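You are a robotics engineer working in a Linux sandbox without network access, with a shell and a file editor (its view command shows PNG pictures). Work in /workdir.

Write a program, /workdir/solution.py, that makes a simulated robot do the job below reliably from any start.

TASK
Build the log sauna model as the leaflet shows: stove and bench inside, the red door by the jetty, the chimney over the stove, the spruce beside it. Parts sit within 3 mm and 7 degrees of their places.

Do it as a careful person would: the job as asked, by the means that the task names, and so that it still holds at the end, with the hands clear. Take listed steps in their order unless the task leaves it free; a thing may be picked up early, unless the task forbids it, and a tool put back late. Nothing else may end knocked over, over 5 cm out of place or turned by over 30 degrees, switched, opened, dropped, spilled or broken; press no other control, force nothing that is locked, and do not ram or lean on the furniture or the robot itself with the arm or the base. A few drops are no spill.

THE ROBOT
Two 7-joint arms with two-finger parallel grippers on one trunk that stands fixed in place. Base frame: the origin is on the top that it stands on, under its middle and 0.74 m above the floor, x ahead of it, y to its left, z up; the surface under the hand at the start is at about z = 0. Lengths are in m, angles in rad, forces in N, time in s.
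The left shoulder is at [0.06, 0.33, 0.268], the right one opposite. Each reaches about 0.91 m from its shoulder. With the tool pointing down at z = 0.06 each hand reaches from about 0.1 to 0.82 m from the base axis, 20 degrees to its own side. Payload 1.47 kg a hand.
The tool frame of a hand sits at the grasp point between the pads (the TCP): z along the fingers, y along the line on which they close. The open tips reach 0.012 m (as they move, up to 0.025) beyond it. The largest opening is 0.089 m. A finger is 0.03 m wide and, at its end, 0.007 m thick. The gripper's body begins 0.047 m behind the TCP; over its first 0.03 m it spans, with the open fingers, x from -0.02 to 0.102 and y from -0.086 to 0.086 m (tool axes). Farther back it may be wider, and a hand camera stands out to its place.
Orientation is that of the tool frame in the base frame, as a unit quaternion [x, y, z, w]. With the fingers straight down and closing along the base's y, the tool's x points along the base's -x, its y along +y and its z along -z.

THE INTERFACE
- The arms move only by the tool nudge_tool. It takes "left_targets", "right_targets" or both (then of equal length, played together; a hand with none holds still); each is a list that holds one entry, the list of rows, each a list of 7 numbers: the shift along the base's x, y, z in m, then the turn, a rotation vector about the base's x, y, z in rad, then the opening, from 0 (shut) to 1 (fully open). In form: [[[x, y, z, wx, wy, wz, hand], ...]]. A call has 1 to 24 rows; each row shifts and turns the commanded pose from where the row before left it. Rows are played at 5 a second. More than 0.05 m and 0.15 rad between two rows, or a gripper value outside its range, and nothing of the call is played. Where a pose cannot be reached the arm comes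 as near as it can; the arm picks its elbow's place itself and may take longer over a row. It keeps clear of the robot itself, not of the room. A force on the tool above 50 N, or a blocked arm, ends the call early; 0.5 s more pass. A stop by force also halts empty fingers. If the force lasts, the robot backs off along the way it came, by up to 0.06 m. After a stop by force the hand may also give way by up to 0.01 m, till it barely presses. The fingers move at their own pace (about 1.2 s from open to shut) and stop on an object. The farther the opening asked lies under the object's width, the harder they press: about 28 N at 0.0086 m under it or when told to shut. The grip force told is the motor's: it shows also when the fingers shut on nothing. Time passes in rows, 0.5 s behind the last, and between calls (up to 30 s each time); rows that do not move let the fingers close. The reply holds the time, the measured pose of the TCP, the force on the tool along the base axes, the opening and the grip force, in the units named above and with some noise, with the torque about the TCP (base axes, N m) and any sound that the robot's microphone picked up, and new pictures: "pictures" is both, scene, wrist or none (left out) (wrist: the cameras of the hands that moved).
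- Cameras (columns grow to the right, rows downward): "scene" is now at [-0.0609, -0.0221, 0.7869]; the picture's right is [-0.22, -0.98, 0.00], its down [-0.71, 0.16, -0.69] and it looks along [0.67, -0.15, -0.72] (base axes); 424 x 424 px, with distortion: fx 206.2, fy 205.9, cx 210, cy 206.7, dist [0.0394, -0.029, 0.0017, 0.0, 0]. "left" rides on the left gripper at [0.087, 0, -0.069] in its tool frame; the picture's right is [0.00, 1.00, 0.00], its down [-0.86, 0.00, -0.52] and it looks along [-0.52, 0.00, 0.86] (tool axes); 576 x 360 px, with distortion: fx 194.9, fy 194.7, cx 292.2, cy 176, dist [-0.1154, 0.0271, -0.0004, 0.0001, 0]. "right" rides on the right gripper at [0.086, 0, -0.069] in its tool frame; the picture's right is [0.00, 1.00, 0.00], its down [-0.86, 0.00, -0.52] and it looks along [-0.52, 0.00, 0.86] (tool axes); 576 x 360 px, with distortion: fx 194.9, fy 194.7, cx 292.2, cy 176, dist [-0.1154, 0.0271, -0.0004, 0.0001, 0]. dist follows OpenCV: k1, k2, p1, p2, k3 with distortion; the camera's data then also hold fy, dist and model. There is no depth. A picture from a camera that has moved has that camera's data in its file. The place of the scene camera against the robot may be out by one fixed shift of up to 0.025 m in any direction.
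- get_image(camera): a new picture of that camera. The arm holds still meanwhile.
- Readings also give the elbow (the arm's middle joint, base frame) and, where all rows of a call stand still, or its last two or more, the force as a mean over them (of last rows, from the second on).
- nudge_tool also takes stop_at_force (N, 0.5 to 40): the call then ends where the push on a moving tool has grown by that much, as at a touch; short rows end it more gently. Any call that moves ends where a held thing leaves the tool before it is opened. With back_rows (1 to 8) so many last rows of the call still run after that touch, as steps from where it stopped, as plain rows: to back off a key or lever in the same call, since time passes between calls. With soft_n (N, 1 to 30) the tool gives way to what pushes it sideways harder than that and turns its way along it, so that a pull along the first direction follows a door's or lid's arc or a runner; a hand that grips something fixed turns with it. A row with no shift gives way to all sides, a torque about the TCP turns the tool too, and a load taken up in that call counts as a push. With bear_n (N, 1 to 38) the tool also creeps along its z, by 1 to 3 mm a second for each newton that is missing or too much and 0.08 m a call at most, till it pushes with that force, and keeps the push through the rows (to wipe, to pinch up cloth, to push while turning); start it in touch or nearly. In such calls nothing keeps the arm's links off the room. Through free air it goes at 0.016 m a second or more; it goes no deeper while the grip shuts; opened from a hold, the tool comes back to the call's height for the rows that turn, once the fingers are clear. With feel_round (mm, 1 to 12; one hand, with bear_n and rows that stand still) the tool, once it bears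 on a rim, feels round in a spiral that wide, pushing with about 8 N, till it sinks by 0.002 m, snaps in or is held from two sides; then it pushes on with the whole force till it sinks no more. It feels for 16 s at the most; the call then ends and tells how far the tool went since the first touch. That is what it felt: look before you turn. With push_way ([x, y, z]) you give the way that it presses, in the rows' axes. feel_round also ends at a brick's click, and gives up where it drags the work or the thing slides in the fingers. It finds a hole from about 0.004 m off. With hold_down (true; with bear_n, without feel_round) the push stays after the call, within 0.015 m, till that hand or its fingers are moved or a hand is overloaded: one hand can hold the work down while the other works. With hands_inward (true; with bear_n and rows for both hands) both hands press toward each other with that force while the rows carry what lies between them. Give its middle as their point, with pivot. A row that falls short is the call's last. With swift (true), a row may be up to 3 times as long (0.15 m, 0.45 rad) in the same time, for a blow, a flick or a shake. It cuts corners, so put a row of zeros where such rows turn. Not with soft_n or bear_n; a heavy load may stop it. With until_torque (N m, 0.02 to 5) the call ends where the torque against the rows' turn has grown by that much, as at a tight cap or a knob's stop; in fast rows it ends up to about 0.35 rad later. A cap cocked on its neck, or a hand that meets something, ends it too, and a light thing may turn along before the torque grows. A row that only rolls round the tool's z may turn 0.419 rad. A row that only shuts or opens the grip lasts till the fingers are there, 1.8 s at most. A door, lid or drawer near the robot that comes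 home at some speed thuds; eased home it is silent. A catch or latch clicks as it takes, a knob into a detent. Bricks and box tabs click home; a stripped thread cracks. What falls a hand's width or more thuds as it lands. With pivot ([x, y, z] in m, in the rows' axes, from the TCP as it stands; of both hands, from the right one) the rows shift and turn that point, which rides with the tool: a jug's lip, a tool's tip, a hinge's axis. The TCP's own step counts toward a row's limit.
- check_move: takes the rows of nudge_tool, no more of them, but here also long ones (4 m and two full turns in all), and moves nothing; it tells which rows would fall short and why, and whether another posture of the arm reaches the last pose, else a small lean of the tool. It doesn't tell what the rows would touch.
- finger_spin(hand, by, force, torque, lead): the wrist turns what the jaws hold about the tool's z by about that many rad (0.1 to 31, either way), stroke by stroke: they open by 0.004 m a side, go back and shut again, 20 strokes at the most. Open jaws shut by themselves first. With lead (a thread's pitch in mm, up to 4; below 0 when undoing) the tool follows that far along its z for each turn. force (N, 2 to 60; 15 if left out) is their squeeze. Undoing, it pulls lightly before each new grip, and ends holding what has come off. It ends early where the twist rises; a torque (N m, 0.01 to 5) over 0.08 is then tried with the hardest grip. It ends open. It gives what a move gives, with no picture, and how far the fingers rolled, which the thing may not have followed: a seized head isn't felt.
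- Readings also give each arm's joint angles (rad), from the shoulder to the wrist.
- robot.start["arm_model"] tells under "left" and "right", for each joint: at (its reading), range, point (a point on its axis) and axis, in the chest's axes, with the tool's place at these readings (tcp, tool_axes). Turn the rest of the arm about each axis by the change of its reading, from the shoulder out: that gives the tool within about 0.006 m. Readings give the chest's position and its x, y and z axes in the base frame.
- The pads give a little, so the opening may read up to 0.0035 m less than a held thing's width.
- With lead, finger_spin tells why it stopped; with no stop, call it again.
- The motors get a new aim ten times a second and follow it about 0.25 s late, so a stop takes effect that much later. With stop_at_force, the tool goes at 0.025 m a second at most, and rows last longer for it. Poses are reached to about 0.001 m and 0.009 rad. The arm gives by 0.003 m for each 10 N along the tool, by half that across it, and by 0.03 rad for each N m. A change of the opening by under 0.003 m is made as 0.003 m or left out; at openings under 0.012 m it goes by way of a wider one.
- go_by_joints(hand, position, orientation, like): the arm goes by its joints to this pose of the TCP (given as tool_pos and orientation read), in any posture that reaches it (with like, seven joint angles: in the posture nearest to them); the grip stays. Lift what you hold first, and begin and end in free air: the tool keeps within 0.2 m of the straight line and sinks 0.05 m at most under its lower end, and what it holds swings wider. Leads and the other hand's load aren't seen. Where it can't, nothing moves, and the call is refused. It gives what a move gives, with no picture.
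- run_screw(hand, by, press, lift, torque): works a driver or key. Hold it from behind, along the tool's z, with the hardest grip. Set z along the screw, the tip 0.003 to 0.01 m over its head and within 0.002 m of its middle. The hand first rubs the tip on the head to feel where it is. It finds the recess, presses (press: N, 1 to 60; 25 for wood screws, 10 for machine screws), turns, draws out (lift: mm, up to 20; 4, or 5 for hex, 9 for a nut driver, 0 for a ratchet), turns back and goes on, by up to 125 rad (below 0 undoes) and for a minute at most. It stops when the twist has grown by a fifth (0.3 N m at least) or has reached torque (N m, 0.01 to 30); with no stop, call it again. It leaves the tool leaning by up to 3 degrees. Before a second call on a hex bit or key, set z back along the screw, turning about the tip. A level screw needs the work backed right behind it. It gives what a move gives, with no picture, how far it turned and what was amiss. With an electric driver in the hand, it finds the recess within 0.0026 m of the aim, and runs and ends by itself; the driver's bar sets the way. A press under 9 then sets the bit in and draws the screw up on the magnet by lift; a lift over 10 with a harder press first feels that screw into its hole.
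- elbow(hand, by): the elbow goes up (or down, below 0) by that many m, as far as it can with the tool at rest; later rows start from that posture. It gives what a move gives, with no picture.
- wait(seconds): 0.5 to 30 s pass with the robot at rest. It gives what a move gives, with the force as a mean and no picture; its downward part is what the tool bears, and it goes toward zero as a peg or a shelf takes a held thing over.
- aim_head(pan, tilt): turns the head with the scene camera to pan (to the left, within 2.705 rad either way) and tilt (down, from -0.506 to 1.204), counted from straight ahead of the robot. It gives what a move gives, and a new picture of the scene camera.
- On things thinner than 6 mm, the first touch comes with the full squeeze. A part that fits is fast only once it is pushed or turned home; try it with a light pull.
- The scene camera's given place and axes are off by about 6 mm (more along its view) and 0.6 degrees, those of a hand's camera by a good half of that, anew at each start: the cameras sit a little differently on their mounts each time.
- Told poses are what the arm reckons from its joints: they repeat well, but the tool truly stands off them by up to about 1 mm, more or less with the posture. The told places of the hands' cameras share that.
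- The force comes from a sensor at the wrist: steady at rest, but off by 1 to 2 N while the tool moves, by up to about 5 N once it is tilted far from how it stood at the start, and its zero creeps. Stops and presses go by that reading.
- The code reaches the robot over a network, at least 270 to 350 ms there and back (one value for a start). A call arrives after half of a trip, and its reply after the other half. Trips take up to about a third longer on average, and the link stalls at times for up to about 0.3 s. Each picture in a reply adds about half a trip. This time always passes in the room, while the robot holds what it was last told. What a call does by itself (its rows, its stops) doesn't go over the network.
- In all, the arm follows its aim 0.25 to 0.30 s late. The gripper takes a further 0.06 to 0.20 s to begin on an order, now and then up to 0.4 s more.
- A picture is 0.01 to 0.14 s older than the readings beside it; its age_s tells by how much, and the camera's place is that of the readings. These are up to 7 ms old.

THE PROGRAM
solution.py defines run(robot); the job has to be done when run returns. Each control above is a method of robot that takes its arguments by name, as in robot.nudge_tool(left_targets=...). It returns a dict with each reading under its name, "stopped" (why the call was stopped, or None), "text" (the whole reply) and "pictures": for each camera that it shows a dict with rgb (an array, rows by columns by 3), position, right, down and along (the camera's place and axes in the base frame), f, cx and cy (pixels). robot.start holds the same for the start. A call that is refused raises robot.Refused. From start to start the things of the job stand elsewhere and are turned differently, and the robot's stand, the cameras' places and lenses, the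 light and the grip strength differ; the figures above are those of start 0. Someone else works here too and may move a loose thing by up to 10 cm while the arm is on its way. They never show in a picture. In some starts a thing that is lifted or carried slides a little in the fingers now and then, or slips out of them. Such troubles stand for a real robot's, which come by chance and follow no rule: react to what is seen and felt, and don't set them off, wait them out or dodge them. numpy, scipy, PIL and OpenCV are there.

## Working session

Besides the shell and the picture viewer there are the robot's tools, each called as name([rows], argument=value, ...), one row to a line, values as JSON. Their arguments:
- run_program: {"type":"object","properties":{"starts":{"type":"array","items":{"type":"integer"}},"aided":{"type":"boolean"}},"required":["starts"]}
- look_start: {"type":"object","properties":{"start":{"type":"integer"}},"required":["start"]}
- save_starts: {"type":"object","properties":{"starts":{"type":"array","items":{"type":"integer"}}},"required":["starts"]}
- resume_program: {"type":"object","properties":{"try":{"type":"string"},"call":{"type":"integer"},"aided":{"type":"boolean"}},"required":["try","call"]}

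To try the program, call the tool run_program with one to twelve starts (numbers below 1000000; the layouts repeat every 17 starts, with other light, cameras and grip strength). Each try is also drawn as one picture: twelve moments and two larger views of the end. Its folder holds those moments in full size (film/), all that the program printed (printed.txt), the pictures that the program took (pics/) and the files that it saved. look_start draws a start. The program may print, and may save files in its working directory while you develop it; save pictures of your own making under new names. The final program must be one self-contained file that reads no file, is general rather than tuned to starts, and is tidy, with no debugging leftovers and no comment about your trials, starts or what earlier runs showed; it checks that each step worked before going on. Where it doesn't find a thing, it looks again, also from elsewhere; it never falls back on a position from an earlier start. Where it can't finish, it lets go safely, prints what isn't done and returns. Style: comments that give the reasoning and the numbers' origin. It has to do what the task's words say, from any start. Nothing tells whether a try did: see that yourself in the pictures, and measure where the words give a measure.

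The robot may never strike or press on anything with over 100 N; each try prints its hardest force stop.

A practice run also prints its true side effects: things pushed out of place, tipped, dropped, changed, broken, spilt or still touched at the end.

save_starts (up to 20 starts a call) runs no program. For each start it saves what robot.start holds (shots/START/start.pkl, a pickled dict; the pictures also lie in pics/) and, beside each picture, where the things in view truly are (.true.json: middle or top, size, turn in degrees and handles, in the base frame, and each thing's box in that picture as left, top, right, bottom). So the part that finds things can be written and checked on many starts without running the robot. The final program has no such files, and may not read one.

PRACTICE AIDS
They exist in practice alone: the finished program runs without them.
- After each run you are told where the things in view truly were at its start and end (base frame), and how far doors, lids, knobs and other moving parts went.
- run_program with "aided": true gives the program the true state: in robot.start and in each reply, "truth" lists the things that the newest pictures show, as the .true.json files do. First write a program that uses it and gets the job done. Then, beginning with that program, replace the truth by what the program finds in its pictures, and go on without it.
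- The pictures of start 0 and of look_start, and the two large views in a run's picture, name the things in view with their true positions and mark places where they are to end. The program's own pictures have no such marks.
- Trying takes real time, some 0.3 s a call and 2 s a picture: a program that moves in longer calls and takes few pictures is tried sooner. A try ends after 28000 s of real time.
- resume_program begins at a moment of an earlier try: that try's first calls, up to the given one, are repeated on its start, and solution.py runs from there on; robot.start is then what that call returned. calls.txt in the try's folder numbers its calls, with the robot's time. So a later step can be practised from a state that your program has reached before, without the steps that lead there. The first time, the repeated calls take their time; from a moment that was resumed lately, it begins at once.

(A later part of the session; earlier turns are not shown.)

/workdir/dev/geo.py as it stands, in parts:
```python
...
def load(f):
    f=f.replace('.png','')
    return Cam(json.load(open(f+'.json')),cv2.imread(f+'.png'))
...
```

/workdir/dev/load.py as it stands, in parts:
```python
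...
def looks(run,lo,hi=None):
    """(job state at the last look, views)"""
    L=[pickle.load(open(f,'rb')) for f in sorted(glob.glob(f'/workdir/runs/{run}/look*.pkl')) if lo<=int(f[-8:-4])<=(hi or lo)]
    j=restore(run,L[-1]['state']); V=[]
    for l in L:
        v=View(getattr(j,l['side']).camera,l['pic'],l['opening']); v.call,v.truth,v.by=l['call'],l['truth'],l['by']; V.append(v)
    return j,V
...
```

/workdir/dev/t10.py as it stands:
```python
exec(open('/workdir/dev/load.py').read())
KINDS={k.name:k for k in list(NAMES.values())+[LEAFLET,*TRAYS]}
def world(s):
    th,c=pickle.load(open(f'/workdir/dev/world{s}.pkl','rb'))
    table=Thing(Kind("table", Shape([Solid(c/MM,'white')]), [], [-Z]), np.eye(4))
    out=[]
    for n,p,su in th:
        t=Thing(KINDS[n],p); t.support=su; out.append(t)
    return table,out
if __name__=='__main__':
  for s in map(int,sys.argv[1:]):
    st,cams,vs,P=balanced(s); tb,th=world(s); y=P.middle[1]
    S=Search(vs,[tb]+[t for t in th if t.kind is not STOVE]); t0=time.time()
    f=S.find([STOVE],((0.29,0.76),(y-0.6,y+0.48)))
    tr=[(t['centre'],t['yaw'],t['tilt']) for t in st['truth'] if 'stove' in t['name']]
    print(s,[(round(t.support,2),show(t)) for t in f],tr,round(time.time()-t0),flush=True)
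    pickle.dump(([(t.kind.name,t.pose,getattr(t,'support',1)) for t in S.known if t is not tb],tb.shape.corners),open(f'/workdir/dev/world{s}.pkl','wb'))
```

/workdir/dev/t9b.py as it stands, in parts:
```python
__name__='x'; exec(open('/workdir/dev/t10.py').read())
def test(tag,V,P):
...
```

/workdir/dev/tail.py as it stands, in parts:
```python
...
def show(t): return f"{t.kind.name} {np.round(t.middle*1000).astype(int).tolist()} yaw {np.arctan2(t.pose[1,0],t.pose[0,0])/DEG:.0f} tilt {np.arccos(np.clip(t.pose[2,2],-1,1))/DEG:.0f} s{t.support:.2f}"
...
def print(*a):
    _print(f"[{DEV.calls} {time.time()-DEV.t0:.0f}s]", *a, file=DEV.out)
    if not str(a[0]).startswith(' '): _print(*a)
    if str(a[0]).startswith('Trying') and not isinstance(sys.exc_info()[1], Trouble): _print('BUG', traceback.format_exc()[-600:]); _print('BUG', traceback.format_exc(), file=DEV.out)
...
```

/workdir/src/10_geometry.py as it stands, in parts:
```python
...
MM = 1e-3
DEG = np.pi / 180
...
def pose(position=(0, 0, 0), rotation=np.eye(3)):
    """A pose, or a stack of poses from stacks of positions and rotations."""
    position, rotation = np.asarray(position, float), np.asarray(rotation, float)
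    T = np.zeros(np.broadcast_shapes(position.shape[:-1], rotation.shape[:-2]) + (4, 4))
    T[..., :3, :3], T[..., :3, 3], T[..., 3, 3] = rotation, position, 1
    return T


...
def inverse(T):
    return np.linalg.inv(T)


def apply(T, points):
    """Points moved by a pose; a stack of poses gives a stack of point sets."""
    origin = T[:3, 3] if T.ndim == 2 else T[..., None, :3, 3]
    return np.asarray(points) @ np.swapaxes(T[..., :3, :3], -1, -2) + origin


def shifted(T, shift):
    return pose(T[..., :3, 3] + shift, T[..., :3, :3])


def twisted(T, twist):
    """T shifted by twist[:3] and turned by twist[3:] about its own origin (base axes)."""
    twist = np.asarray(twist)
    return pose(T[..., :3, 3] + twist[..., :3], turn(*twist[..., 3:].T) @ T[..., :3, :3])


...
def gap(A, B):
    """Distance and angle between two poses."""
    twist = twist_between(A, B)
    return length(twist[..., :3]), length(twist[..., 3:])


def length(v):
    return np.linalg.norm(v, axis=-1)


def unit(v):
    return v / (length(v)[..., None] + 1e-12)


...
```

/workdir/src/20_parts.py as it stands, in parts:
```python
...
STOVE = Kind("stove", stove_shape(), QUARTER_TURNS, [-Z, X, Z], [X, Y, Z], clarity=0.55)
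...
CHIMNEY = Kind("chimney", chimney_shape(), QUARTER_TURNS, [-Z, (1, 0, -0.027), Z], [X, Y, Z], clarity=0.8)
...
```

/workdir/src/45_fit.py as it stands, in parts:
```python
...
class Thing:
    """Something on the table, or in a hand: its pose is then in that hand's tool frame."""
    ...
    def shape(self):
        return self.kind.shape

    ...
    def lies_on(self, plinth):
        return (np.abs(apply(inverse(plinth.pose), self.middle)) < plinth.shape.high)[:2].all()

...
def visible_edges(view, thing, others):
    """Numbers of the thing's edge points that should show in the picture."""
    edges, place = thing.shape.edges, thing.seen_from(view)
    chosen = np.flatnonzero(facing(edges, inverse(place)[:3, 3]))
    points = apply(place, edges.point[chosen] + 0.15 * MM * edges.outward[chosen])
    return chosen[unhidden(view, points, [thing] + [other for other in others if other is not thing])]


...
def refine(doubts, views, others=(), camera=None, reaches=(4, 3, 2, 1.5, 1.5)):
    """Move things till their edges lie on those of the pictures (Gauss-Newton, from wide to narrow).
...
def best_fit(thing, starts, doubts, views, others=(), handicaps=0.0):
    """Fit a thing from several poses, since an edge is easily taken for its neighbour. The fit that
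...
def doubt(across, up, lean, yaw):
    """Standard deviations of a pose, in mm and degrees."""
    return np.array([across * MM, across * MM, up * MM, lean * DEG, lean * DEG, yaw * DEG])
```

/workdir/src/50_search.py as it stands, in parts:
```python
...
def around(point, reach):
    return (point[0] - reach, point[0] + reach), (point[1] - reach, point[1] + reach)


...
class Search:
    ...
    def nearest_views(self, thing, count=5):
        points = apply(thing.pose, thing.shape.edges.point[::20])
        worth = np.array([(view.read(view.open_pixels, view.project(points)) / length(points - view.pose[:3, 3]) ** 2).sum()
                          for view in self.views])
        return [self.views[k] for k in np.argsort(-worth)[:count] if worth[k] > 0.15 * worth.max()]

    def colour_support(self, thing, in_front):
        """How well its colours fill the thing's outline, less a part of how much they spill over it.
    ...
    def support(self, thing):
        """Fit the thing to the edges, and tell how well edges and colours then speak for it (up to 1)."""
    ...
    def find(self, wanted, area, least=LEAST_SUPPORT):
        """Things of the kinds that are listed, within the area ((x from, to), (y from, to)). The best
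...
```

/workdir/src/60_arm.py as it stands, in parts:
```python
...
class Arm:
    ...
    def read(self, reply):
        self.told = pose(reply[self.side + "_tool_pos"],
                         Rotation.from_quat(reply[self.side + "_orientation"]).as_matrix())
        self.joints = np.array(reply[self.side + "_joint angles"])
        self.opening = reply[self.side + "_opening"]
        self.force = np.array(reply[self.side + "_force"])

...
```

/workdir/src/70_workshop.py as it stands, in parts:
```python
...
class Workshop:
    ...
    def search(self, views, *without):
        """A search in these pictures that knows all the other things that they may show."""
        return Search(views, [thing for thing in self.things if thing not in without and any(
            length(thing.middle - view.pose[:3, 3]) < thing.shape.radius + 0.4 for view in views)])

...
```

View /workdir/v/a.png

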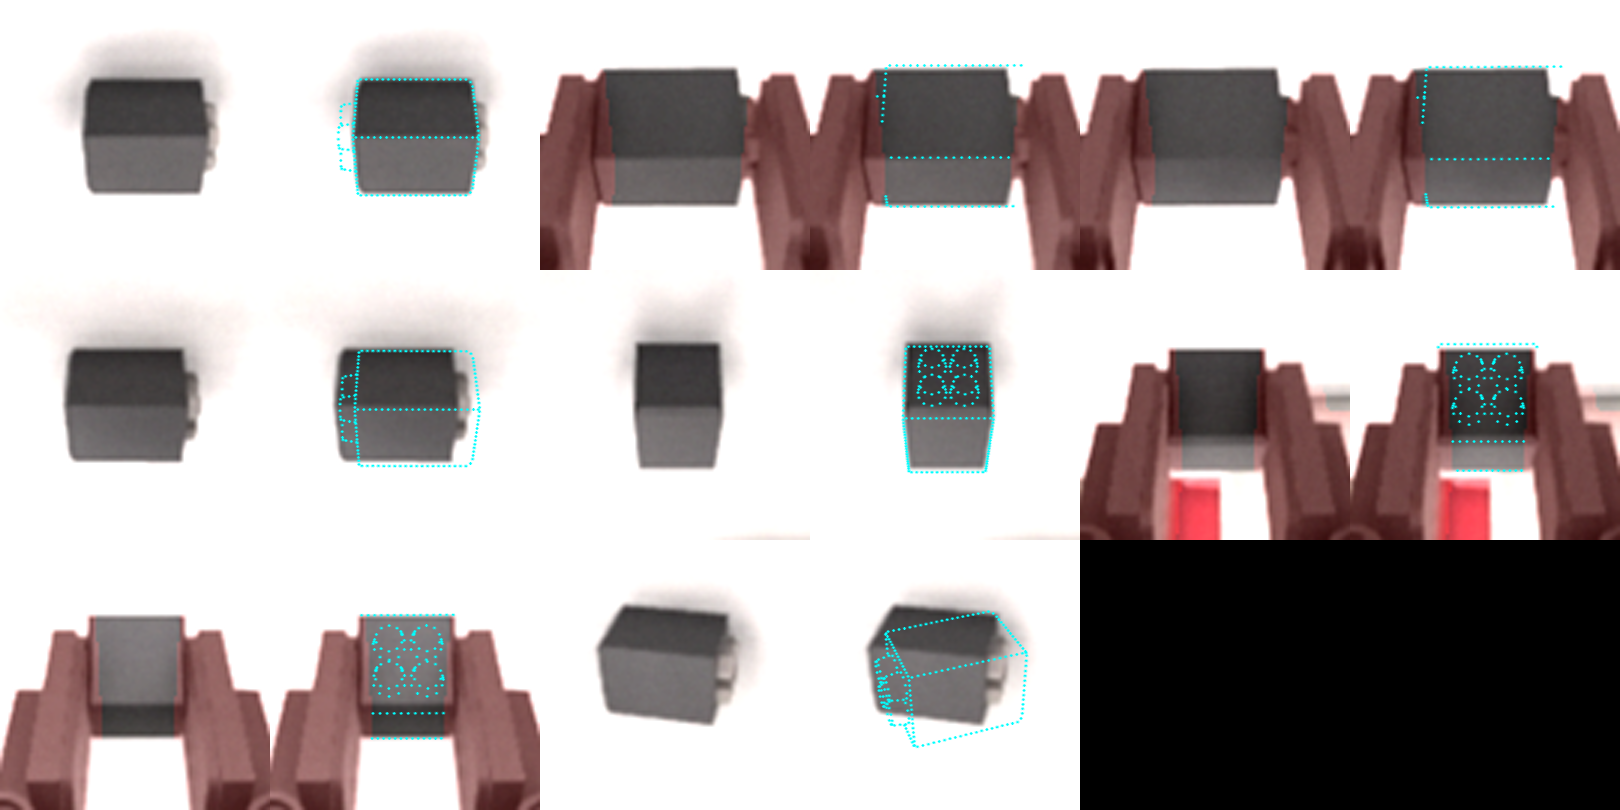

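```bash
cd /workdir && grep -n "STOVE\|CHIMNEY =\|balance\|clarity" src/10_geometry.py src/20_parts.py | head -30; cat > dev/t9.py <<'EOF'
__name__='x'; exec(open('/workdir/dev/t10.py').read())
print(STOVE.shape.middle,STOVE.shape.balance)
for lo,hi in ((141,146),(149,149),(169,169),(173,173),(199,207)):
    j,V=looks('021_start36',lo,hi); v=V[-1]
    tr=[x for x in v.truth if 'stove' in x['name']][0]
    ts=[p for p in j.loose if p.kind is STOVE]
    S=j.search(V,*ts)
    out=[]
    t0=Thing(STOVE,ts[0].pose) if ts and lo!=199 else None
    if t0 is None:
        t0=S.find([STOVE],around(tr['centre'],0.02 if lo==199 else 0.13))[0]; S=j.search(V,*ts)
    for piv in (None,STOVE.shape.middle,STOVE.shape.balance):
        p=t0.pose if piv is None else twisted(t0.pose@pose(piv),[0,0,0,0,0,np.pi])@pose(-piv)
        t=Thing(STOVE,p); s=S.support(t); e=refine({t:doubt(.1,.1,.1,.1)},S.nearest_views(t),S.known,reaches=(1.5,1.5))[t]
        print(lo,len(V),tr['centre'],'sup %.2f edges %.2f'%(s,e),show(t),t.pose[:3,2])
EOF
python3 dev/t9.py
```

```text
src/10_geometry.py:176:    def balance(self):
src/20_parts.py:10:STOVE_AT, BENCH_AT, SPRUCE_AT = (13, 18), (-55, 18), (92, 30)
src/20_parts.py:90:    solids += layer(*floor, [socket(BENCH_AT, 13.4, 22.4), socket(STOVE_AT, 11.4, 11.4)], "pale")
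src/20_parts.py:132:    def __init__(self, name, shape, symmetries=(), downs=((0, 0, -1),), grip_axes=(), clarity=1.0):
src/20_parts.py:134:        self.clarity = clarity      # how well it stands out in pictures, against a wooden part
src/20_parts.py:162:ROOF = Kind("roof", roof_shape(), [], [-Z], [Y], clarity=0.75)
src/20_parts.py:163:STOVE = Kind("stove", stove_shape(), QUARTER_TURNS, [-Z, X, Z], [X, Y, Z], clarity=0.55)
src/20_parts.py:165:CHIMNEY = Kind("chimney", chimney_shape(), QUARTER_TURNS, [-Z, (1, 0, -0.027), Z], [X, Y, Z], clarity=0.8)
src/20_parts.py:168:              clarity=0.5)
src/20_parts.py:178:    steps = [(STOVE, at(*STOVE_AT, SOCKET_FLOOR)), (BENCH, at(*BENCH_AT, SOCKET_FLOOR))]
[0.    0.    0.018] [ 0.    -0.     0.016]
141 3 [0.534, 0.067, 0.011] sup 0.60 edges 0.91 stove [537, 69, 10] yaw 178 tilt 90 [ 0.996  0.091 -0.004]
141 3 [0.534, 0.067, 0.011] sup 0.57 edges 0.86 stove [534, 69, 10] yaw -2 tilt 90 [-0.996 -0.086 -0.002]
141 3 [0.534, 0.067, 0.011] sup 0.57 edges 0.86 stove [534, 69, 10] yaw -3 tilt 90 [-0.996 -0.086 -0.002]
149 1 [0.534, 0.067, 0.011] sup 0.68 edges 0.84 stove [538, 69, 11] yaw 163 tilt 90 [ 0.996  0.089 -0.004]
149 1 [0.534, 0.067, 0.011] sup 0.78 edges 0.97 stove [534, 68, 10] yaw 14 tilt 90 [-0.997 -0.079 -0.005]
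149 1 [0.534, 0.067, 0.011] sup 0.77 edges 0.97 stove [534, 68, 10] yaw 14 tilt 90 [-0.997 -0.08  -0.005]
169 1 [0.462, -0.003, 0.011] sup 0.40 edges 0.63 stove [462, -2, 10] yaw 48 tilt 90 [-0.007 -1.    -0.002]
169 1 [0.462, -0.003, 0.011] sup 0.72 edges 0.95 stove [462, -1, 10] yaw -144 tilt 90 [ 0.016  1.    -0.001]
169 1 [0.462, -0.003, 0.011] sup 0.40 edges 0.55 stove [462, 2, 10] yaw -135 tilt 90 [ 0.013  1.    -0.001]
173 1 [0.462, -0.003, 0.011] sup 0.30 edges 0.51 stove [462, -3, 10] yaw 91 tilt 91 [-0.004 -1.    -0.015]
173 1 [0.462, -0.003, 0.011] sup 0.74 edges 1.00 stove [462, 1, 10] yaw -89 tilt 91 [ 0.004  1.    -0.012]
173 1 [0.462, -0.003, 0.011] sup 0.74 edges 1.00 stove [462, 1, 10] yaw -89 tilt 91 [ 0.004  1.    -0.012]
199 3 [0.457, -0.001, 0.011] sup 0.69 edges 0.91 stove [457, 2, 10] yaw -76 tilt 90 [-1.    -0.003 -0.   ]
199 3 [0.457, -0.001, 0.011] sup 0.52 edges 0.71 stove [460, 2, 10] yaw 179 tilt 90 [ 1.     0.007 -0.002]
199 3 [0.457, -0.001, 0.011] sup 0.53 edges 0.71 stove [460, 2, 10] yaw 177 tilt 90 [ 1.     0.008 -0.002]
```

```bash
cd /workdir && sed -n 125,200p src/20_parts.py; ls runs | tr '\n' ' '; cat > dev/t9.py <<'EOF'
__name__='x'; exec(open('/workdir/dev/t10.py').read())
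for run in sorted(glob.glob('/workdir/runs/02[01]_start*')+glob.glob('/workdir/runs/019_start*')):
    run=os.path.basename(run)
    for f in sorted(glob.glob(f'/workdir/runs/{run}/look*.pkl')):
        l=pickle.load(open(f,'rb'))
        if l['by'] not in('reach_for','let_go'): continue
        j,V=looks(run,l['call']); v=V[0]
        if not j.loose: continue
        t=min(j.loose,key=lambda p:length((p.middle-apply(v.tool,0.05*Z))))
        m=pose(t.shape.middle); fl=twisted(t.pose@m,[0,0,0,0,0,np.pi])@inverse(m)
        if gap(fl,t.pose@t.kind.symmetries)[1].min()<0.5 or t.lies_on(j.plinth): continue
        S=j.search(V,t); o=[]
        for p in (t.pose,fl):
            x=Thing(t.kind,p); s=S.support(x); o+=[s,s/max(S.colour_support(x,0),1e-3)]
        print(run[2:],l['call'],l['by'][:3],t.kind.name,'facing %.1f'%(t.pose[:3,2]@unit(v.pose[:3,3]-t.middle)),np.round(o,2),'<<<' if o[2]>o[0]-0.05 else '')
EOF
OMP_NUM_THREADS=1 python3 dev/t9.py
```

```text
            "iron": spots((128, 143, 158), (42, 55, 68), 5)}


class Kind:
    """A sort of thing: its shape, the turns that leave it alike, the sides that it can lie on
    (as the way down in its own frame, upright first) and the lines along which jaws may close on it."""

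    def __init__(self, name, shape, symmetries=(), downs=((0, 0, -1),), grip_axes=(), clarity=1.0):
        self.name, self.shape = name, shape
        self.clarity = clarity      # how well it stands out in pictures, against a wooden part
        self.symmetries = pose(rotation=[turn()] + list(symmetries))
        self.downs = unit(np.array(downs, float))
        self.grip_axes = unit(np.array(grip_axes, float).reshape(-1, 3))
        self.is_part = len(grip_axes) > 0

    def resting(self, down, x, y, yaw, ground):
        """Pose(s) of the thing lying on that side with its middle over (x, y)."""
        lying = turn_onto(down, -UP)
        height = -((self.shape.corners - self.shape.middle) @ lying[2]).min()
        middle = np.stack(np.broadcast_arrays(x, y, ground + height), -1)
        return pose(middle, turn(z=yaw) @ lying) @ pose(-self.shape.middle)


X, Y, Z = np.eye(3)
HALF_TURNS = [turn(*np.pi * axis) for axis in (X, Y, Z)]
QUARTER_TURNS = [turn(z=k * np.pi / 2) for k in (1, 2, 3)]
ROUND_ABOUT = [np.array([np.cos(a), np.sin(a), 0]) for a in np.arange(8) * np.pi / 8]

PLINTH = Kind("plinth", plinth_shape())
NARROW_TRAY = Kind("narrow tray", tray_shape(153, 97), HALF_TURNS[2:])
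WIDE_TRAY = Kind("wide tray", tray_shape(148.5, 160), HALF_TURNS[2:])
TRAYS = (NARROW_TRAY, WIDE_TRAY)
LEAFLET = Kind("leaflet", leaflet_shape())
DOOR_LOG = Kind("door log", log_shape(80, END_WALL, door=True), HALF_TURNS, [-Z, Y], [Y, Z])
LONG_LOG = Kind("long log", log_shape(80, END_WALL), HALF_TURNS, [-Z, Y], [Y, Z])
SHORT_LOG = Kind("short log", log_shape(60, SIDE_WALL), HALF_TURNS, [-Z, Y], [Y, Z])
GABLE = Kind("gable", gable_shape(), HALF_TURNS[2:], [-Z, Y, (0.6, 0, 1)], [Y, Z])
ROOF = Kind("roof", roof_shape(), [], [-Z], [Y], clarity=0.75)
STOVE = Kind("stove", stove_shape(), QUARTER_TURNS, [-Z, X, Z], [X, Y, Z], clarity=0.55)
BENCH = Kind("bench", bench_shape(), [], [-Z, -X, X, Y, -Y, (1, 0, 1), Z], [X, Y, Z])
CHIMNEY = Kind("chimney", chimney_shape(), QUARTER_TURNS, [-Z, (1, 0, -0.027), Z], [X, Y, Z], clarity=0.8)
# A fallen spruce rests on its crown, tip down by 11 degrees, at any roll.
SPRUCE = Kind("spruce", spruce_shape(), QUARTER_TURNS, [-Z] + [a + 0.2 * Z for a in ROUND_ABOUT[:4]], ROUND_ABOUT,
              clarity=0.5)
SPRUCE_FOOT = Kind("foot", Shape(SPRUCE.shape.solids[:1], MM))
SPRUCE_CROWN = Kind("crown", Shape(SPRUCE.shape.solids[1:]))


def building_steps():
    """The leaflet's steps in their order: (kind, its place on the plinth)."""
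    def at(x, y, z, yaw=0.0):
        return pose(np.array([x, y, z]) * MM, turn(z=yaw))

    steps = [(STOVE, at(*STOVE_AT, SOCKET_FLOOR)), (BENCH, at(*BENCH_AT, SOCKET_FLOOR))]
    for course in range(3):
        # Side walls start on the lawn, end walls on the sills, half a log higher.
        z = LAWN + 0.3 + (course + 0.5) * COURSE
        steps += [(DOOR_LOG, at(CABIN_X, CABIN_Y - SIDE_WALL, z)), (LONG_LOG, at(CABIN_X, CABIN_Y + SIDE_WALL, z))]
        kind, z = (SHORT_LOG, z + COURSE / 2) if course < 2 else (GABLE, z)
        steps += [(kind, at(CABIN_X + side * END_WALL, CABIN_Y, z, np.pi / 2)) for side in (-1, 1)]
    return steps + [(ROOF, at(CABIN_X, CABIN_Y, z)), (CHIMNEY, at(CABIN_X + COLLAR_X, CABIN_Y, z + 47.7)),
                    (SPRUCE, at(*SPRUCE_AT, SOCKET_FLOOR))]


# ---------------------------------------------------------------------------
# The hand, in its tool frame
# ---------------------------------------------------------------------------

FULL_OPENING = 0.0887
CAMERA_MOUNT = pose([0.0867, 0, -0.069], turn(-0.4254, -0.4256, 1.5282))    # as the robot tells it


def fingertip(opening):
    """How far the tips reach past the TCP. Each finger swings on 55 mm links, which gives
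    the stated 12 mm when open and 25 mm when nearly shut."""
    return np.sqrt(0.055 ** 2 - (opening / 2 - 0.009) ** 2) - 0.030
002_start5 003_start0 004_start0 005_start0 006_start0 007_start0 008_start0 009_start12 010_start17 010_start18 010_start19 010_start20 010_start22 010_start23 010_start24 010_start26 010_start28 010_start29 010_start32 010_start33 011_start0 011_start3 012_start17 012_start19 012_start24 012_start26 012_start29 012_start33 013_start29 013_start33 014_start33 015_start29 016_start29 017_start23 017_start33 018_start33 019_start22 019_start29 019_start33 020_start35 020_start39 020_start43 020_start46 021_start34 021_start36 021_start37 021_start38 021_start40 021_start41 022_start36 023_start36 9_start22 107 rea bench facing 0.8 [0.71 0.95 0.23 0.44] 
9_start22 879 rea roof facing 0.9 [0.63 0.85 0.54 0.72] 
9_start22 910 rea roof facing 0.9 [0.36 0.68 0.27 0.51] 
9_start29 58 rea bench facing 1.0 [0.83 0.93 0.48 0.8 ] 
9_start29 79 let bench facing 1.0 [0.86 0.97 0.5  0.81] 
9_start29 83 rea bench facing 0.9 [0.78 0.93 0.53 0.72] 
9_start29 133 rea stove facing -0.0 [0.38 0.99 0.14 0.68] 
9_start29 146 rea stove facing -0.8 [0.16 0.55 0.07 0.31] 
9_start29 158 rea stove facing 0.2 [0.42 0.86 0.35 0.77] 
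9_start29 181 let stove facing 0.0 [0.36 0.77 0.34 0.57] <<<
9_start29 185 rea stove facing 0.5 [0.1  0.56 0.24 0.71] <<<
9_start29 197 rea stove facing 0.2 [0.54 0.92 0.45 0.9 ] 
9_start29 563 rea gable facing -0.0 [0.77 0.96 0.08 0.24] 
9_start29 631 rea roof facing 0.9 [0.28 0.77 0.   0.  ] 
9_start29 637 rea roof facing 0.9 [0.44 0.77 0.   0.  ] 
9_start33 77 rea bench facing 0.9 [0.78 0.93 0.21 0.35] 
9_start33 696 rea gable facing -0.0 [0.76 0.92 0.   0.  ] 
9_start33 765 rea roof facing 0.9 [0.49 0.87 0.   0.  ] 
9_start33 790 rea roof facing 0.9 [0.58 0.85 0.   0.  ] 
0_start35 149 rea bench facing 0.4 [0.73 0.97 0.   0.  ] 
0_start35 555 rea roof facing 0.8 [0.56 0.81 0.   0.  ] 
0_start35 613 rea spruce facing -0.1 [0.73 0.94 0.   0.  ] 
0_start39 148 rea bench facing 0.9 [0.8  0.98 0.45 0.69] 
0_start43 131 rea bench facing 0.9 [0.64 0.95 0.14 0.31] 
0_start43 463 rea roof facing 0.9 [0.41 0.72 0.33 0.57] 
0_start43 488 rea chimney facing -0.4 [0.59 0.9  0.33 0.64] 
0_start46 86 rea stove facing -0.0 [0.6  0.96 0.3  0.62] 
0_start46 109 rea stove facing -0.0 [0.57 0.82 0.31 0.62] 
0_start46 131 rea stove facing 0.0 [0.66 0.96 0.34 0.63] 
0_start46 152 let stove facing 0.0 [0.69 0.96 0.36 0.66] 
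0_start46 156 rea stove facing 0.1 [0.46 0.93 0.23 0.59] 
0_start46 188 rea bench facing 0.7 [0. 0. 0. 0.] <<<
0_start46 206 rea bench facing 0.9 [0.83 0.98 0.3  0.5 ] 
0_start46 727 rea gable facing -0.0 [0.48 0.58 0.   0.  ] 
0_start46 823 rea roof facing 0.9 [0.33 0.71 0.   0.  ] 
1_start34 93 rea bench facing 0.9 [0.76 0.99 0.34 0.66] 
1_start34 390 rea roof facing 0.9 [0.85 0.97 0.   0.  ] 
1_start34 433 rea spruce facing -0.7 [0.61 0.83 0.11 0.32] 
1_start34 452 let spruce facing -0.7 [0.5  0.76 0.11 0.34] 
1_start34 456 rea spruce facing -0.1 [0.66 0.83 0.04 0.16] 
1_start36 109 rea stove facing -0.0 [0.61 0.95 0.27 0.56] 
1_start36 129 let stove facing -0.1 [0.77 0.98 0.34 0.56] 
1_start36 133 rea stove facing 0.8 [0. 0. 0. 0.] <<<
1_start36 149 rea stove facing 0.0 [0.68 0.84 0.78 0.99] <<<
1_start36 169 let stove facing 0.0 [0.4  0.62 0.72 0.94] <<<
1_start36 173 rea stove facing 0.8 [0.3  0.49 0.74 0.98] <<<
1_start36 199 let stove facing 0.9 [0.1  0.28 0.36 0.48] <<<
1_start36 211 rea stove facing 0.8 [0.46 0.87 0.65 0.99] <<<
1_start36 235 rea bench facing 0.7 [0.62 1.   0.31 0.82] 
1_start36 525 rea roof facing 0.9 [0.56 0.84 0.45 0.69] 
1_start37 86 rea stove facing 0.3 [0.58 0.88 0.49 0.9 ] 
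1_start37 106 let stove facing 0.3 [0.73 0.86 0.71 0.88] <<<
1_start37 111 rea stove facing 0.1 [0.54 0.82 0.41 0.73] 
1_start37 156 rea bench facing 0.9 [0.73 0.99 0.28 0.56] 
1_start37 443 rea roof facing 0.9 [0.6  0.94 0.   0.  ] 
1_start37 471 rea roof facing 0.9 [0.37 0.76 0.09 0.23] 
1_start38 88 rea stove facing -0.0 [0.59 0.91 0.29 0.63] 
1_start38 112 rea stove facing 0.2 [0.65 0.9  0.58 0.89] 
1_start38 153 rea stove facing -0.0 [0.72 0.96 0.38 0.69] 
1_start38 222 rea bench facing 0.9 [0.7  0.91 0.27 0.5 ] 
1_start38 576 rea roof facing 0.9 [0.66 0.93 0.   0.  ] 
1_start38 640 rea chimney facing 0.1 [0.62 0.99 0.38 0.78] 
1_start38 673 rea chimney facing 0.1 [0.62 1.   0.31 0.75] 
1_start40 83 rea bench facing 1.0 [0.9  1.   0.34 0.51] 
1_start40 373 rea roof facing 0.9 [0.74 0.9  0.54 0.66] 
1_start40 416 rea spruce facing -0.7 [0.61 0.84 0.1  0.31] 
1_start40 436 let spruce facing -0.7 [0.61 0.82 0.11 0.32] 
1_start40 440 rea spruce facing -0.1 [0.74 0.95 0.07 0.25] 
1_start41 103 rea bench facing 0.9 [0.74 0.97 0.4  0.7 ] 
1_start41 250 rea door log facing 0.9 [0.8  0.94 0.   0.  ] 
1_start41 443 rea roof facing 0.9 [0.59 0.92 0.   0.  ] 
1_start41 513 rea spruce facing 0.3 [0.59 0.82 0.12 0.37] 
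1_start41 532 let spruce facing 0.3 [0.63 0.82 0.1  0.32] 
1_start41 536 rea spruce facing -0.1 [0.73 0.92 0.08 0.29] 
```

```bash
cd /workdir && cat > dev/stats.py <<'EOF'
import re,sys,glob,collections,numpy as np
D=collections.defaultdict(list)
for f in sorted(sum((glob.glob(f'/workdir/runs/{r}_start*/log.txt') for r in sys.argv[1:]),[])):
    kind=None
    for l in open(f):
        m=re.search(r'take (?:right|left) ([a-z ]+?) \[',l)
        if m: kind=m.group(1)
        m=re.search(r'\]\s+(load|let go|offered) ([0-9.]+)',l)
        if m: D[m.group(1),kind].append(float(m.group(2)))
        m=re.search(r'confirm (\w+) ([a-z ]+?) \[.* s(-?[0-9.]+)',l)
        if m: D['confirm',m.group(2)].append(float(m.group(3)))
        m=re.search(r'inspect ([a-z ]+?) ([0-9.]+)',l)
        if m: D['inspect',m.group(1)].append(float(m.group(2)))
for k in sorted(D): v=np.sort(D[k]); print(k,len(v),v[:9],'med',np.median(v).round(2))
EOF
python3 dev/stats.py 020 021
```

```text
('confirm', 'bench') 12 [0.   0.   0.62 0.65 0.71 0.73 0.73 0.74 0.76] med 0.73
('confirm', 'chimney') 16 [0.47 0.54 0.59 0.59 0.62 0.62 0.63 0.63 0.64] med 0.64
('confirm', 'door log') 35 [0.61 0.73 0.76 0.77 0.77 0.79 0.81 0.83 0.84] med 0.86
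('confirm', 'gable') 22 [0.39 0.42 0.51 0.6  0.75 0.81 0.81 0.81 0.81] med 0.84
('confirm', 'long log') 29 [0.8  0.8  0.83 0.85 0.85 0.86 0.87 0.87 0.87] med 0.88
('confirm', 'roof') 20 [0.34 0.37 0.41 0.41 0.43 0.47 0.5  0.55 0.56] med 0.56
('confirm', 'short log') 78 [-0.01  0.    0.    0.    0.05  0.07  0.08  0.09  0.09] med 0.8
('confirm', 'spruce') 27 [0.24 0.29 0.31 0.32 0.32 0.32 0.33 0.4  0.41] med 0.47
('confirm', 'stove') 38 [0.   0.   0.   0.   0.16 0.17 0.17 0.2  0.23] med 0.46
('inspect', 'bench') 1 [0.85] med 0.85
('inspect', 'chimney') 10 [0.84 0.86 0.87 0.88 0.9  0.91 0.92 0.92 0.95] med 0.9
('inspect', 'door log') 3 [0.84 0.88 0.94] med 0.88
('inspect', 'gable') 2 [0.92 0.93] med 0.92
('inspect', 'long log') 4 [0.85 0.88 0.92 0.94] med 0.9
('inspect', 'roof') 12 [0.82 0.85 0.86 0.88 0.89 0.9  0.91 0.92 0.92] med 0.9
('inspect', 'short log') 3 [0.72 0.82 0.89] med 0.82
('inspect', 'spruce') 9 [0.76 0.79 0.8  0.81 0.84 0.84 0.86 0.87 0.92] med 0.84
('inspect', 'stove') 1 [0.88] med 0.88
('let go', 'bench') 10 [0.76 0.8  0.84 0.88 0.89 0.89 0.89 0.93 0.94] med 0.89
('let go', 'chimney') 9 [0.9  0.91 0.92 0.93 0.93 0.95 0.95 0.98 0.98] med 0.93
('let go', 'door log') 29 [0.86 0.86 0.87 0.87 0.9  0.91 0.91 0.92 0.92] med 0.93
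('let go', 'gable') 20 [0.87 0.88 0.89 0.91 0.91 0.93 0.93 0.94 0.95] med 0.95
('let go', 'long log') 29 [0.9  0.9  0.91 0.91 0.91 0.92 0.93 0.93 0.94] med 0.95
('let go', 'roof') 9 [0.81 0.81 0.83 0.87 0.88 0.89 0.92 0.92 0.94] med 0.88
('let go', 'short log') 41 [0.11 0.89 0.89 0.89 0.9  0.9  0.91 0.92 0.92] med 0.94
('let go', 'spruce') 15 [0.35 0.4  0.49 0.5  0.52 0.55 0.58 0.6  0.71] med 0.6
('let go', 'stove') 16 [0.25 0.6  0.79 0.81 0.82 0.84 0.84 0.86 0.87] med 0.86
('load', 'bench') 23 [0.85 0.87 0.89 0.9  0.9  0.9  0.91 0.91 0.92] med 0.93
('load', 'chimney') 27 [0.8  0.9  0.92 0.93 0.93 0.94 0.95 0.95 0.97] med 0.98
('load', 'door log') 58 [0.86 0.87 0.89 0.9  0.9  0.91 0.91 0.92 0.92] med 0.95
('load', 'gable') 43 [0.81 0.83 0.84 0.86 0.86 0.86 0.86 0.87 0.88] med 0.96
('load', 'long log') 60 [0.86 0.89 0.91 0.92 0.92 0.93 0.94 0.94 0.94] med 0.96
('load', 'roof') 19 [0.69 0.79 0.83 0.84 0.87 0.87 0.87 0.89 0.9 ] med 0.9
('load', 'short log') 94 [0.75 0.76 0.77 0.77 0.8  0.81 0.82 0.82 0.85] med 0.94
('load', 'spruce') 41 [0.38 0.39 0.4  0.4  0.42 0.43 0.46 0.47 0.5 ] med 0.6
('load', 'stove') 43 [0.22 0.31 0.57 0.61 0.62 0.62 0.63 0.65 0.65] med 0.77
('offered', 'chimney') 1 [0.99] med 0.99
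('offered', 'gable') 1 [0.98] med 0.98
('offered', 'short log') 4 [0.91 0.93 0.93 0.95] med 0.93
('offered', 'stove') 1 [0.71] med 0.71
```

```bash
cd /workdir && cat > dev/t9.py <<'EOF'
__name__='x'; exec(open('/workdir/dev/t10.py').read())
def merits(part,views,others):
    middle=pose(part.shape.middle); o=[]
    for p in (part.pose,twisted(part.pose @ middle, [0,0,0,0,0,np.pi]) @ inverse(middle)):
        t=Thing(part.kind,p); ax=t.pose[:3,2]
        a=best_fit(t,shifted(p,np.outer((0,-4*MM,4*MM),ax)),doubt(1.5,0.5,0.5,3),views,others)
        n=sum(len(visible_edges(v,t,others)) for v in views); o+=[a,n,(a-0.5)*n]
    return np.round(o,2)
for run in sorted(glob.glob('/workdir/runs/02[01]_start*')+glob.glob('/workdir/runs/01[789]_start*')):
    run=os.path.basename(run)
    for f in sorted(glob.glob(f'/workdir/runs/{run}/look*.pkl')):
        l=pickle.load(open(f,'rb'))
        if l['by'] not in('reach_for','let_go'): continue
        if not any(x['kind'] in('stove','chimney') and abs(x['pose'][2,2])<0.7 for x in l['state']['loose']): continue
        j,V=looks(run,l['call']); v=V[0]
        t=min(j.loose,key=lambda p:length((p.middle-apply(v.tool,0.05*Z))))
        if t.kind not in(STOVE,CHIMNEY) or abs(t.pose[2,2])>0.7: continue
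        tr=[x for x in v.truth if t.kind.name in x['name']]
        o=merits(t,V,[x for x in j.things if x is not t])
        print(run[1:],l['call'],l['by'][:3],t.kind.name,'facing %.1f'%(t.pose[:3,2]@unit(v.pose[:3,3]-t.middle)),o,'<<<' if o[5]>o[2] else '',(t.middle*1000).round(),[(np.array(x['centre'])*1000,x['yaw']) for x in tr], round(np.arctan2(-t.pose[1,2],-t.pose[0,2])/DEG))
EOF
OMP_NUM_THREADS=1 python3 dev/t9.py | sed 's/array//; s/  */ /g'
```

```text
19_start29 133 rea stove facing -0.0 [ 0.99 94. 46.16 0.87 94. 34.5 ] [ 716. -897. 11.] [(([ 714., -899., 11.]), -75.0)] -166
19_start29 146 rea stove facing -0.8 [ 0.54 77. 2.79 0.28 157. -34.12] [ 732. -772. 14.] [(([ 729., -771., 11.]), -102.0)] 167
19_start29 158 rea stove facing 0.2 [ 0.86 175. 62.46 0.82 116. 37.66] [ 731. -770. 10.] [(([ 729., -771., 11.]), -102.0)] 167
19_start29 181 let stove facing 0.0 [ 0.75 100. 24.78 0.66 104. 16.88] [ 266. -804. 16.] [(([ 261., -805., 11.]), -89.0)] -180
19_start29 185 rea stove facing 0.5 [ 0.6 181. 18.97 0.78 64. 18. ] [ 265. -804. 16.] [(([ 261., -805., 11.]), -89.0)] 178
19_start29 197 rea stove facing 0.2 [ 0.92 172. 71.86 0.92 116. 48.76] [ 262. -804. 10.] [(([ 261., -805., 11.]), -89.0)] -180
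20_start43 488 rea chimney facing -0.4 [ 0.9 153. 61.23 0.6 149. 14.18] [351. 10. 9.] [] 11
20_start46 86 rea stove facing -0.0 [ 0.94 97. 43.01 0.73 97. 22.04] [ 713. -897. 11.] [(([ 714., -899., 11.]), -75.0)] -168
20_start46 109 rea stove facing -0.0 [ 0.82 94. 30.45 0.95 94. 42.43] <<< [ 702. -871. 11.] [(([ 707., -871., 11.]), -71.0)] 19
20_start46 131 rea stove facing 0.0 [ 0.96 96. 43.77 0.8 90. 27.03] [ 706. -870. 11.] [(([ 706., -871., 11.]), -71.0)] -162
20_start46 152 let stove facing 0.0 [ 0.96 94. 43. 0.77 90. 24.4 ] [486. -32. 10.] [(([487., -33., 11.]), 90.0)] 0
20_start46 156 rea stove facing 0.1 [ 0.94 146. 63.68 0.85 115. 40.77] [486. -32. 10.] [(([487., -33., 11.]), 90.0)] 0
21_start36 109 rea stove facing -0.0 [ 0.96 90. 41.07 0.75 96. 24.4 ] [ 723. -871. 11.] [(([ 722., -874., 11.]), 13.0)] 169
21_start36 129 let stove facing -0.1 [ 0.98 90. 43.57 0.77 96. 25.75] [463. 0. 10.] [(([463., -1., 11.]), 0.0)] 0
21_start36 133 rea stove facing 0.8 [ 0. 178. -89. 0. 85. -42.5] <<< [463. 0. 10.] [(([534., 67., 11.]), 5.0)] 0
21_start36 149 rea stove facing 0.0 [ 0.85 122. 42.64 0.99 118. 57.64] <<< [538. 69. 10.] [(([534., 67., 11.]), 5.0)] -175
21_start36 169 let stove facing 0.0 [ 0.83 121. 40.47 0.94 120. 52.57] <<< [463. 0. 11.] [(([462., -3., 11.]), -91.0)] 90
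21_start36 173 rea stove facing 0.8 [ 0.55 178. 8.1 1. 85. 42.5 ] <<< [462. -1. 10.] [(([462., -3., 11.]), -91.0)] 90
21_start36 199 let stove facing 0.9 [ 0.34 197. -32.39 0.56 96. 6. ] <<< [455. 1. 17.] [(([457., -1., 11.]), 0.0)] 180
21_start36 211 rea stove facing 0.8 [ 0.88 178. 68.04 1. 87. 43.5 ] [457. 2. 10.] [(([457., -1., 11.]), 0.0)] 0
21_start37 86 rea stove facing 0.3 [ 0.9 181. 71.65 0.87 116. 42.89] [ 730. -578. 10.] [(([ 730., -578., 11.]), -168.0)] 178
21_start37 106 let stove facing 0.3 [ 0.83 176. 57.92 0.89 116. 45.53] [254. 152. 11.] [(([255., 152., 11.]), 0.0)] 0
21_start37 111 rea stove facing 0.1 [ 0.83 104. 33.95 0.83 89. 28.99] [254. 152. 11.] [(([255., 152., 11.]), 0.0)] 0
21_start38 88 rea stove facing -0.0 [ 0.91 96. 39.72 0.83 94. 30.64] [ 665. -946. 11.] [(([ 667., -947., 11.]), 179.0)] 90
21_start38 112 rea stove facing 0.2 [ 0.87 187. 69.67 0.89 113. 43.62] [ 569. -953. 11.] [(([ 570., -954., 11.]), -173.0)] 97
21_start38 153 rea stove facing -0.0 [ 0.96 94. 43. 0.82 94. 30.06] [ 559. -961. 10.] [(([ 560., -961., 11.]), 177.0)] 87
21_start38 640 rea chimney facing 0.1 [ 0.95 130. 59. 0.84 130. 44.22] [ 565. -258. 18.] [] 4
21_start38 673 rea chimney facing 0.1 [ 1. 131. 65.5 0.89 131. 51.49] [ 562. -265. 18.] [] 12
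```

```bash
cd /workdir && for r in runs/020_* runs/021_*; do echo $r; awk '/take .* chimney/{p=1} /== step 16/{p=0} p' $r/log.txt | grep -E "short|take|Trying|plinth|let go" | cut -c1-150 | sed 's/  */ /g'; done; grep -n "def roof_shape" -A22 src/20_parts.py;  grep -n "def chimney_shape" -A8 src/20_parts.py
```

```text
runs/020_start35
[575 1810s] take right chimney [404, -261, 29] yaw 2 tilt 0 s0.71 cost 3.6 final True handover False slant [0, 0] grip [-0. 0. 59.] w 20
[588 1836s] plinth 0.98 [ 2.8 -0.5 -0. -0. 0. 0.4]
[592 1846s] short 11.4 [ 0.3 0.7 11.4 -1.4 6. 2.3] [ 0.3 -0.3 0.4]
[594 1851s] plinth 0.98 [-0.2 0.1 -0. -0. 0. 1.4]
[598 1859s] short 11.8 [ 0.1 0.1 11.8 -2.3 -2.2 2.6] [ 0.1 -0.2 0.2]
[600 1864s] plinth 0.92 [ 0.1 -0. 0. -0. 0. -1.4]
[604 1874s] short 0.7 [ 0.5 -0.1 0.7 -2.2 -2.1 -2.3] [ 0.1 -0.1 0.8]
[608 1880s] let go 0.95 [-0.9 -0.9 -0.7 2.4 -3.6 -2. ]
runs/020_start39
runs/020_start43
[482 1507s] take left chimney [351, 10, 9] yaw -172 tilt 89 s0.47 cost 21.4 final True handover True slant [14, 15] grip [-25. -0. 11.] w 18
[515 1616s] plinth 0.98 [ 0.2 -0. -0. -0. 0. -1. ]
[519 1632s] short 1.7 [ 0.1 0.4 1.7 -2.6 4.6 -5.4] [0.3 0.3 0.6]
[523 1641s] let go 0.95 [-0.2 -0.2 -0. 0. -0.6 -1.9]
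runs/020_start46
[843 2586s] take right chimney [381, -276, 30] yaw -66 tilt 0 s0.72 cost 3.7 final True handover False slant [15, 15] grip [-0. 10. 56.] w 20
[857 2612s] plinth 0.99 [-0.2 -0.2 -0. -0. -0. 1.6]
[861 2623s] short 0.9 [-0. -0.4 0.9 -4.1 4.9 -1. ] [-0.1 -0.2 0.4]
[865 2629s] let go 0.98 [ 0. 0.1 -0.1 2.4 -1.3 -6.5]
runs/021_start34
[409 1147s] take right chimney [390, 19, 30] yaw 87 tilt 0 s0.76 cost 3.4 final True handover False slant [0, 0] grip [-0. 0. 59.] w 20
[422 1174s] plinth 0.99 [ 0.2 0.2 0. -0. -0. 1.2]
[426 1186s] short 0.7 [0.2 0.2 0.7 2.7 2.5 0.6] [-0.3 -0.1 1.3]
[430 1194s] let go 0.91 [-0.3 0.1 0.1 0.9 4.8 -0.7]
runs/021_start36
[545 1472s] take right chimney [405, -258, 29] yaw -89 tilt 0 s0.71 cost 3.6 final True handover False slant [0, 0] grip [ 0. -0. 59.] w 20
[559 1504s] plinth 0.99 [-0.2 -0.1 -0. -0. 0. -0.9]
[563 1514s] short 10.0 [ 0.6 0.5 10. -0.8 -1.6 -4.3] [-0.5 0. -0.8]
[565 1521s] plinth 0.99 [ 0.2 -0.3 -0. 0. 0. 0.4]
[569 1531s] short 10.1 [ 0. -0.6 10.1 -1.3 -4. 2.7] [-0.3 -0.2 -0.5]
[571 1535s] plinth 0.99 [-0. -0.1 -0. 0. 0. 0.2]
[575 1545s] short 12.1 [-0.2 0.3 12.1 0.6 0.1 2.6] [-0.1 0.2 -0.5]
[577 1550s] plinth 0.99 [ 0.2 0.3 -0. -0. 0. -0.7]
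[581 1560s] short 12.6 [-0.5 0. 12.6 -6.8 0.2 0.9] [-0.7 0. 0.1]
[583 1565s] plinth 0.96 [-0.4 -0.1 -0. 0. 0. 0. ]
[587 1575s] short 11.9 [ 0. -0.1 11.9 -4.3 -0.7 -1.2] [-0.6 0.1 -0.5]
[588 1578s] Trying again, since the chimney does not go down into its place.
[591 1587s] plinth 0.89 [-0.2 0.7 -0. -0. 0. -2.4]
[595 1601s] short 0.7 [-0.8 -0.6 0.7 0.6 -8. 3.1] [-0.5 0.1 0.1]
[599 1608s] let go 0.93 [ 0. -0.5 -0.6 4.1 7.1 -1. ]
runs/021_start37
[490 1379s] take right chimney [404, -8, 29] yaw 2 tilt 0 s0.72 cost 3.4 final True handover False slant [0, 0] grip [-0. 0. 59.] w 20
[503 1407s] plinth 0.99 [-0.2 0.2 -0. -0. -0. -1.3]
[507 1420s] short 1.2 [-0.4 -0.1 1.2 0.2 -2.5 1.9] [0.3 1.1 1.3]
[511 1428s] let go 0.93 [-0.1 -0.4 0.1 -6.6 0.9 -1.6]
runs/021_start38
[595 1594s] take right chimney [404, -259, 29] yaw 1 tilt 0 s0.67 cost 3.6 final True handover False slant [0, 0] grip [-0. 0. 59.] w 20
[606 1617s] Trying again, since the chimney has slipped out of the fingers.
[637 1689s] plinth 0.93 [ 0.2 -0. -0. -0. -0. -0.5]
[637 1690s] take right chimney [565, -258, 18] yaw -172 tilt 89 s0.54 cost 6.5 final True handover False slant [44, 45] grip [-24. -0. 44.] w 20
[646 1710s] Trying again, since the chimney has slipped out of the fingers.
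[670 1768s] plinth 0.96 [-0.3 -0.1 -0. -0. 0. -0.9]
[670 1769s] take right chimney [562, -265, 18] yaw -168 tilt 89 s0.59 cost 6.7 final True handover False slant [44, 45] grip [-24. -0. 44.] w 20
[682 1802s] Trying again, since the robot refused a move: it found no way there; nothing moved.
[685 1813s] Trying again, since the robot refused a move: it found no way there; nothing moved.
[686 1818s] Trying again, since the robot refused a move: it found no way there; nothing moved.
[688 1828s] Trying again, since the robot refused a move: it found no way there; nothing moved.
[689 1831s] Trying again, since the robot refused a move: it found no way there; nothing moved.
[693 1845s] plinth 0.93 [ 0. 0.2 -0. -0. 0. -2.8]
[697 1856s] short 0.8 [ 0.5 -0.6 0.8 2.1 -5. -0.4] [-1.4 1.1 0. ]
[701 1863s] let go 0.98 [ 0.2 -0.3 0.3 1.1 -2.8 3.3]
runs/021_start40
[392 1104s] take right chimney [406, -173, 29] yaw -88 tilt 0 s0.72 cost 3.5 final True handover False slant [0, 0] grip [ 0. -0. 59.] w 20
[405 1133s] plinth 0.98 [ 0. 0.2 -0. 0. -0. -0.5]
[409 1145s] short 0.6 [ 0.6 -0.4 0.6 -1.1 2.5 -0.4] [-0.9 -0.1 1.1]
[413 1153s] let go 0.92 [-0.4 0.3 -0. -0.3 -0.9 -1.4]
runs/021_start41
[461 1229s] take right chimney [394, 287, 30] yaw -35 tilt 0 s0.64 cost 3.5 final True handover False slant [0, 0] grip [-0. 0. 59.] w 20
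[474 1260s] plinth 0.99 [-0. -0.4 0. 0. -0. -0.7]
[478 1272s] short 0.9 [ 0.5 0.7 0.9 4.1 -1.2 4.9] [-0.8 -1.6 3.1]
[482 1280s] let go 0.9 [-0.2 0.1 -0. 0.3 -1.2 -2. ]
36:def roof_shape():
37-    def on_slope(x0, x1, y0, y1):
38-        return prism([(y, z) for y in (y0, y1) for z in (47.7 - 0.6 * abs(y), 59.6)], x0, x1, "slate")
39-
40-    a, b, c, d = COLLAR_X + np.array([-13.4, -9.3, 9.3, 13.4])
41-    solids = [prism([(0, 43), (72 * s, 0), (74.3 * s, 3.12), (0, 47.7)], -85, 85, "slate") for s in (1, -1)]
42-    solids += [on_slope(-85, a, -6, 6), on_slope(d, 85, -6, 6), on_slope(a, b, -9.3, 9.3),
43-               on_slope(c, d, -9.3, 9.3), on_slope(a, d, 9.3, 13.4), on_slope(a, d, -13.4, -9.3)]
44-    # The beam underneath drops between the gables and so sets the roof's place.
45-    return Shape(solids + [box(-54.4, 54.4, -4, 4, 29, 41, "wood")], 3 * MM)
46-
47-
48-def block_with_lead_in(x, y, height, colour):
49-    """A block whose foot is chamfered to find its socket."""
50-    levels = ((1, 0), (0, 1), (0, height))
51-    return Solid([(sx * (x - c), sy * (y - c), z) for sx in (1, -1) for sy in (1, -1) for c, z in levels], colour)
52-
53-
54-def stove_shape():
55-    stones = [cone(3.6, 3.0, 30.7, 35, "stone", 10, 4 * sx, 4 * sy) for sx in (1, -1) for sy in (1, -1)]
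56-    return Shape([block_with_lead_in(11, 11, 30.7, "iron")] + stones, 1.5 * MM)
57-
58-
63:def chimney_shape():
64-    return Shape([block_with_lead_in(9, 9, 37.8, "brick"), box(-10, 10, -10, 10, 37.8, 40.4, "stone"),
65-                  box(-4.5, 4.5, -4.5, 4.5, 40.4, 40.6, "iron")], 1.5 * MM)
66-
67-
68-def spruce_shape():
69-    tiers = ((14.7, 13.5, 16, 28.6), (12.5, 10.7, 28.6, 40), (9.7, 7.8, 40, 53), (6.8, 4.5, 53, 66.7))
70-    return Shape([block_with_lead_in(10, 10, 8, "grass"), cone(4, 4, 8, 16, "bark", 12)]
71-                 + [cone(*tier, "fir") for tier in tiers], 1.5 * MM)
```

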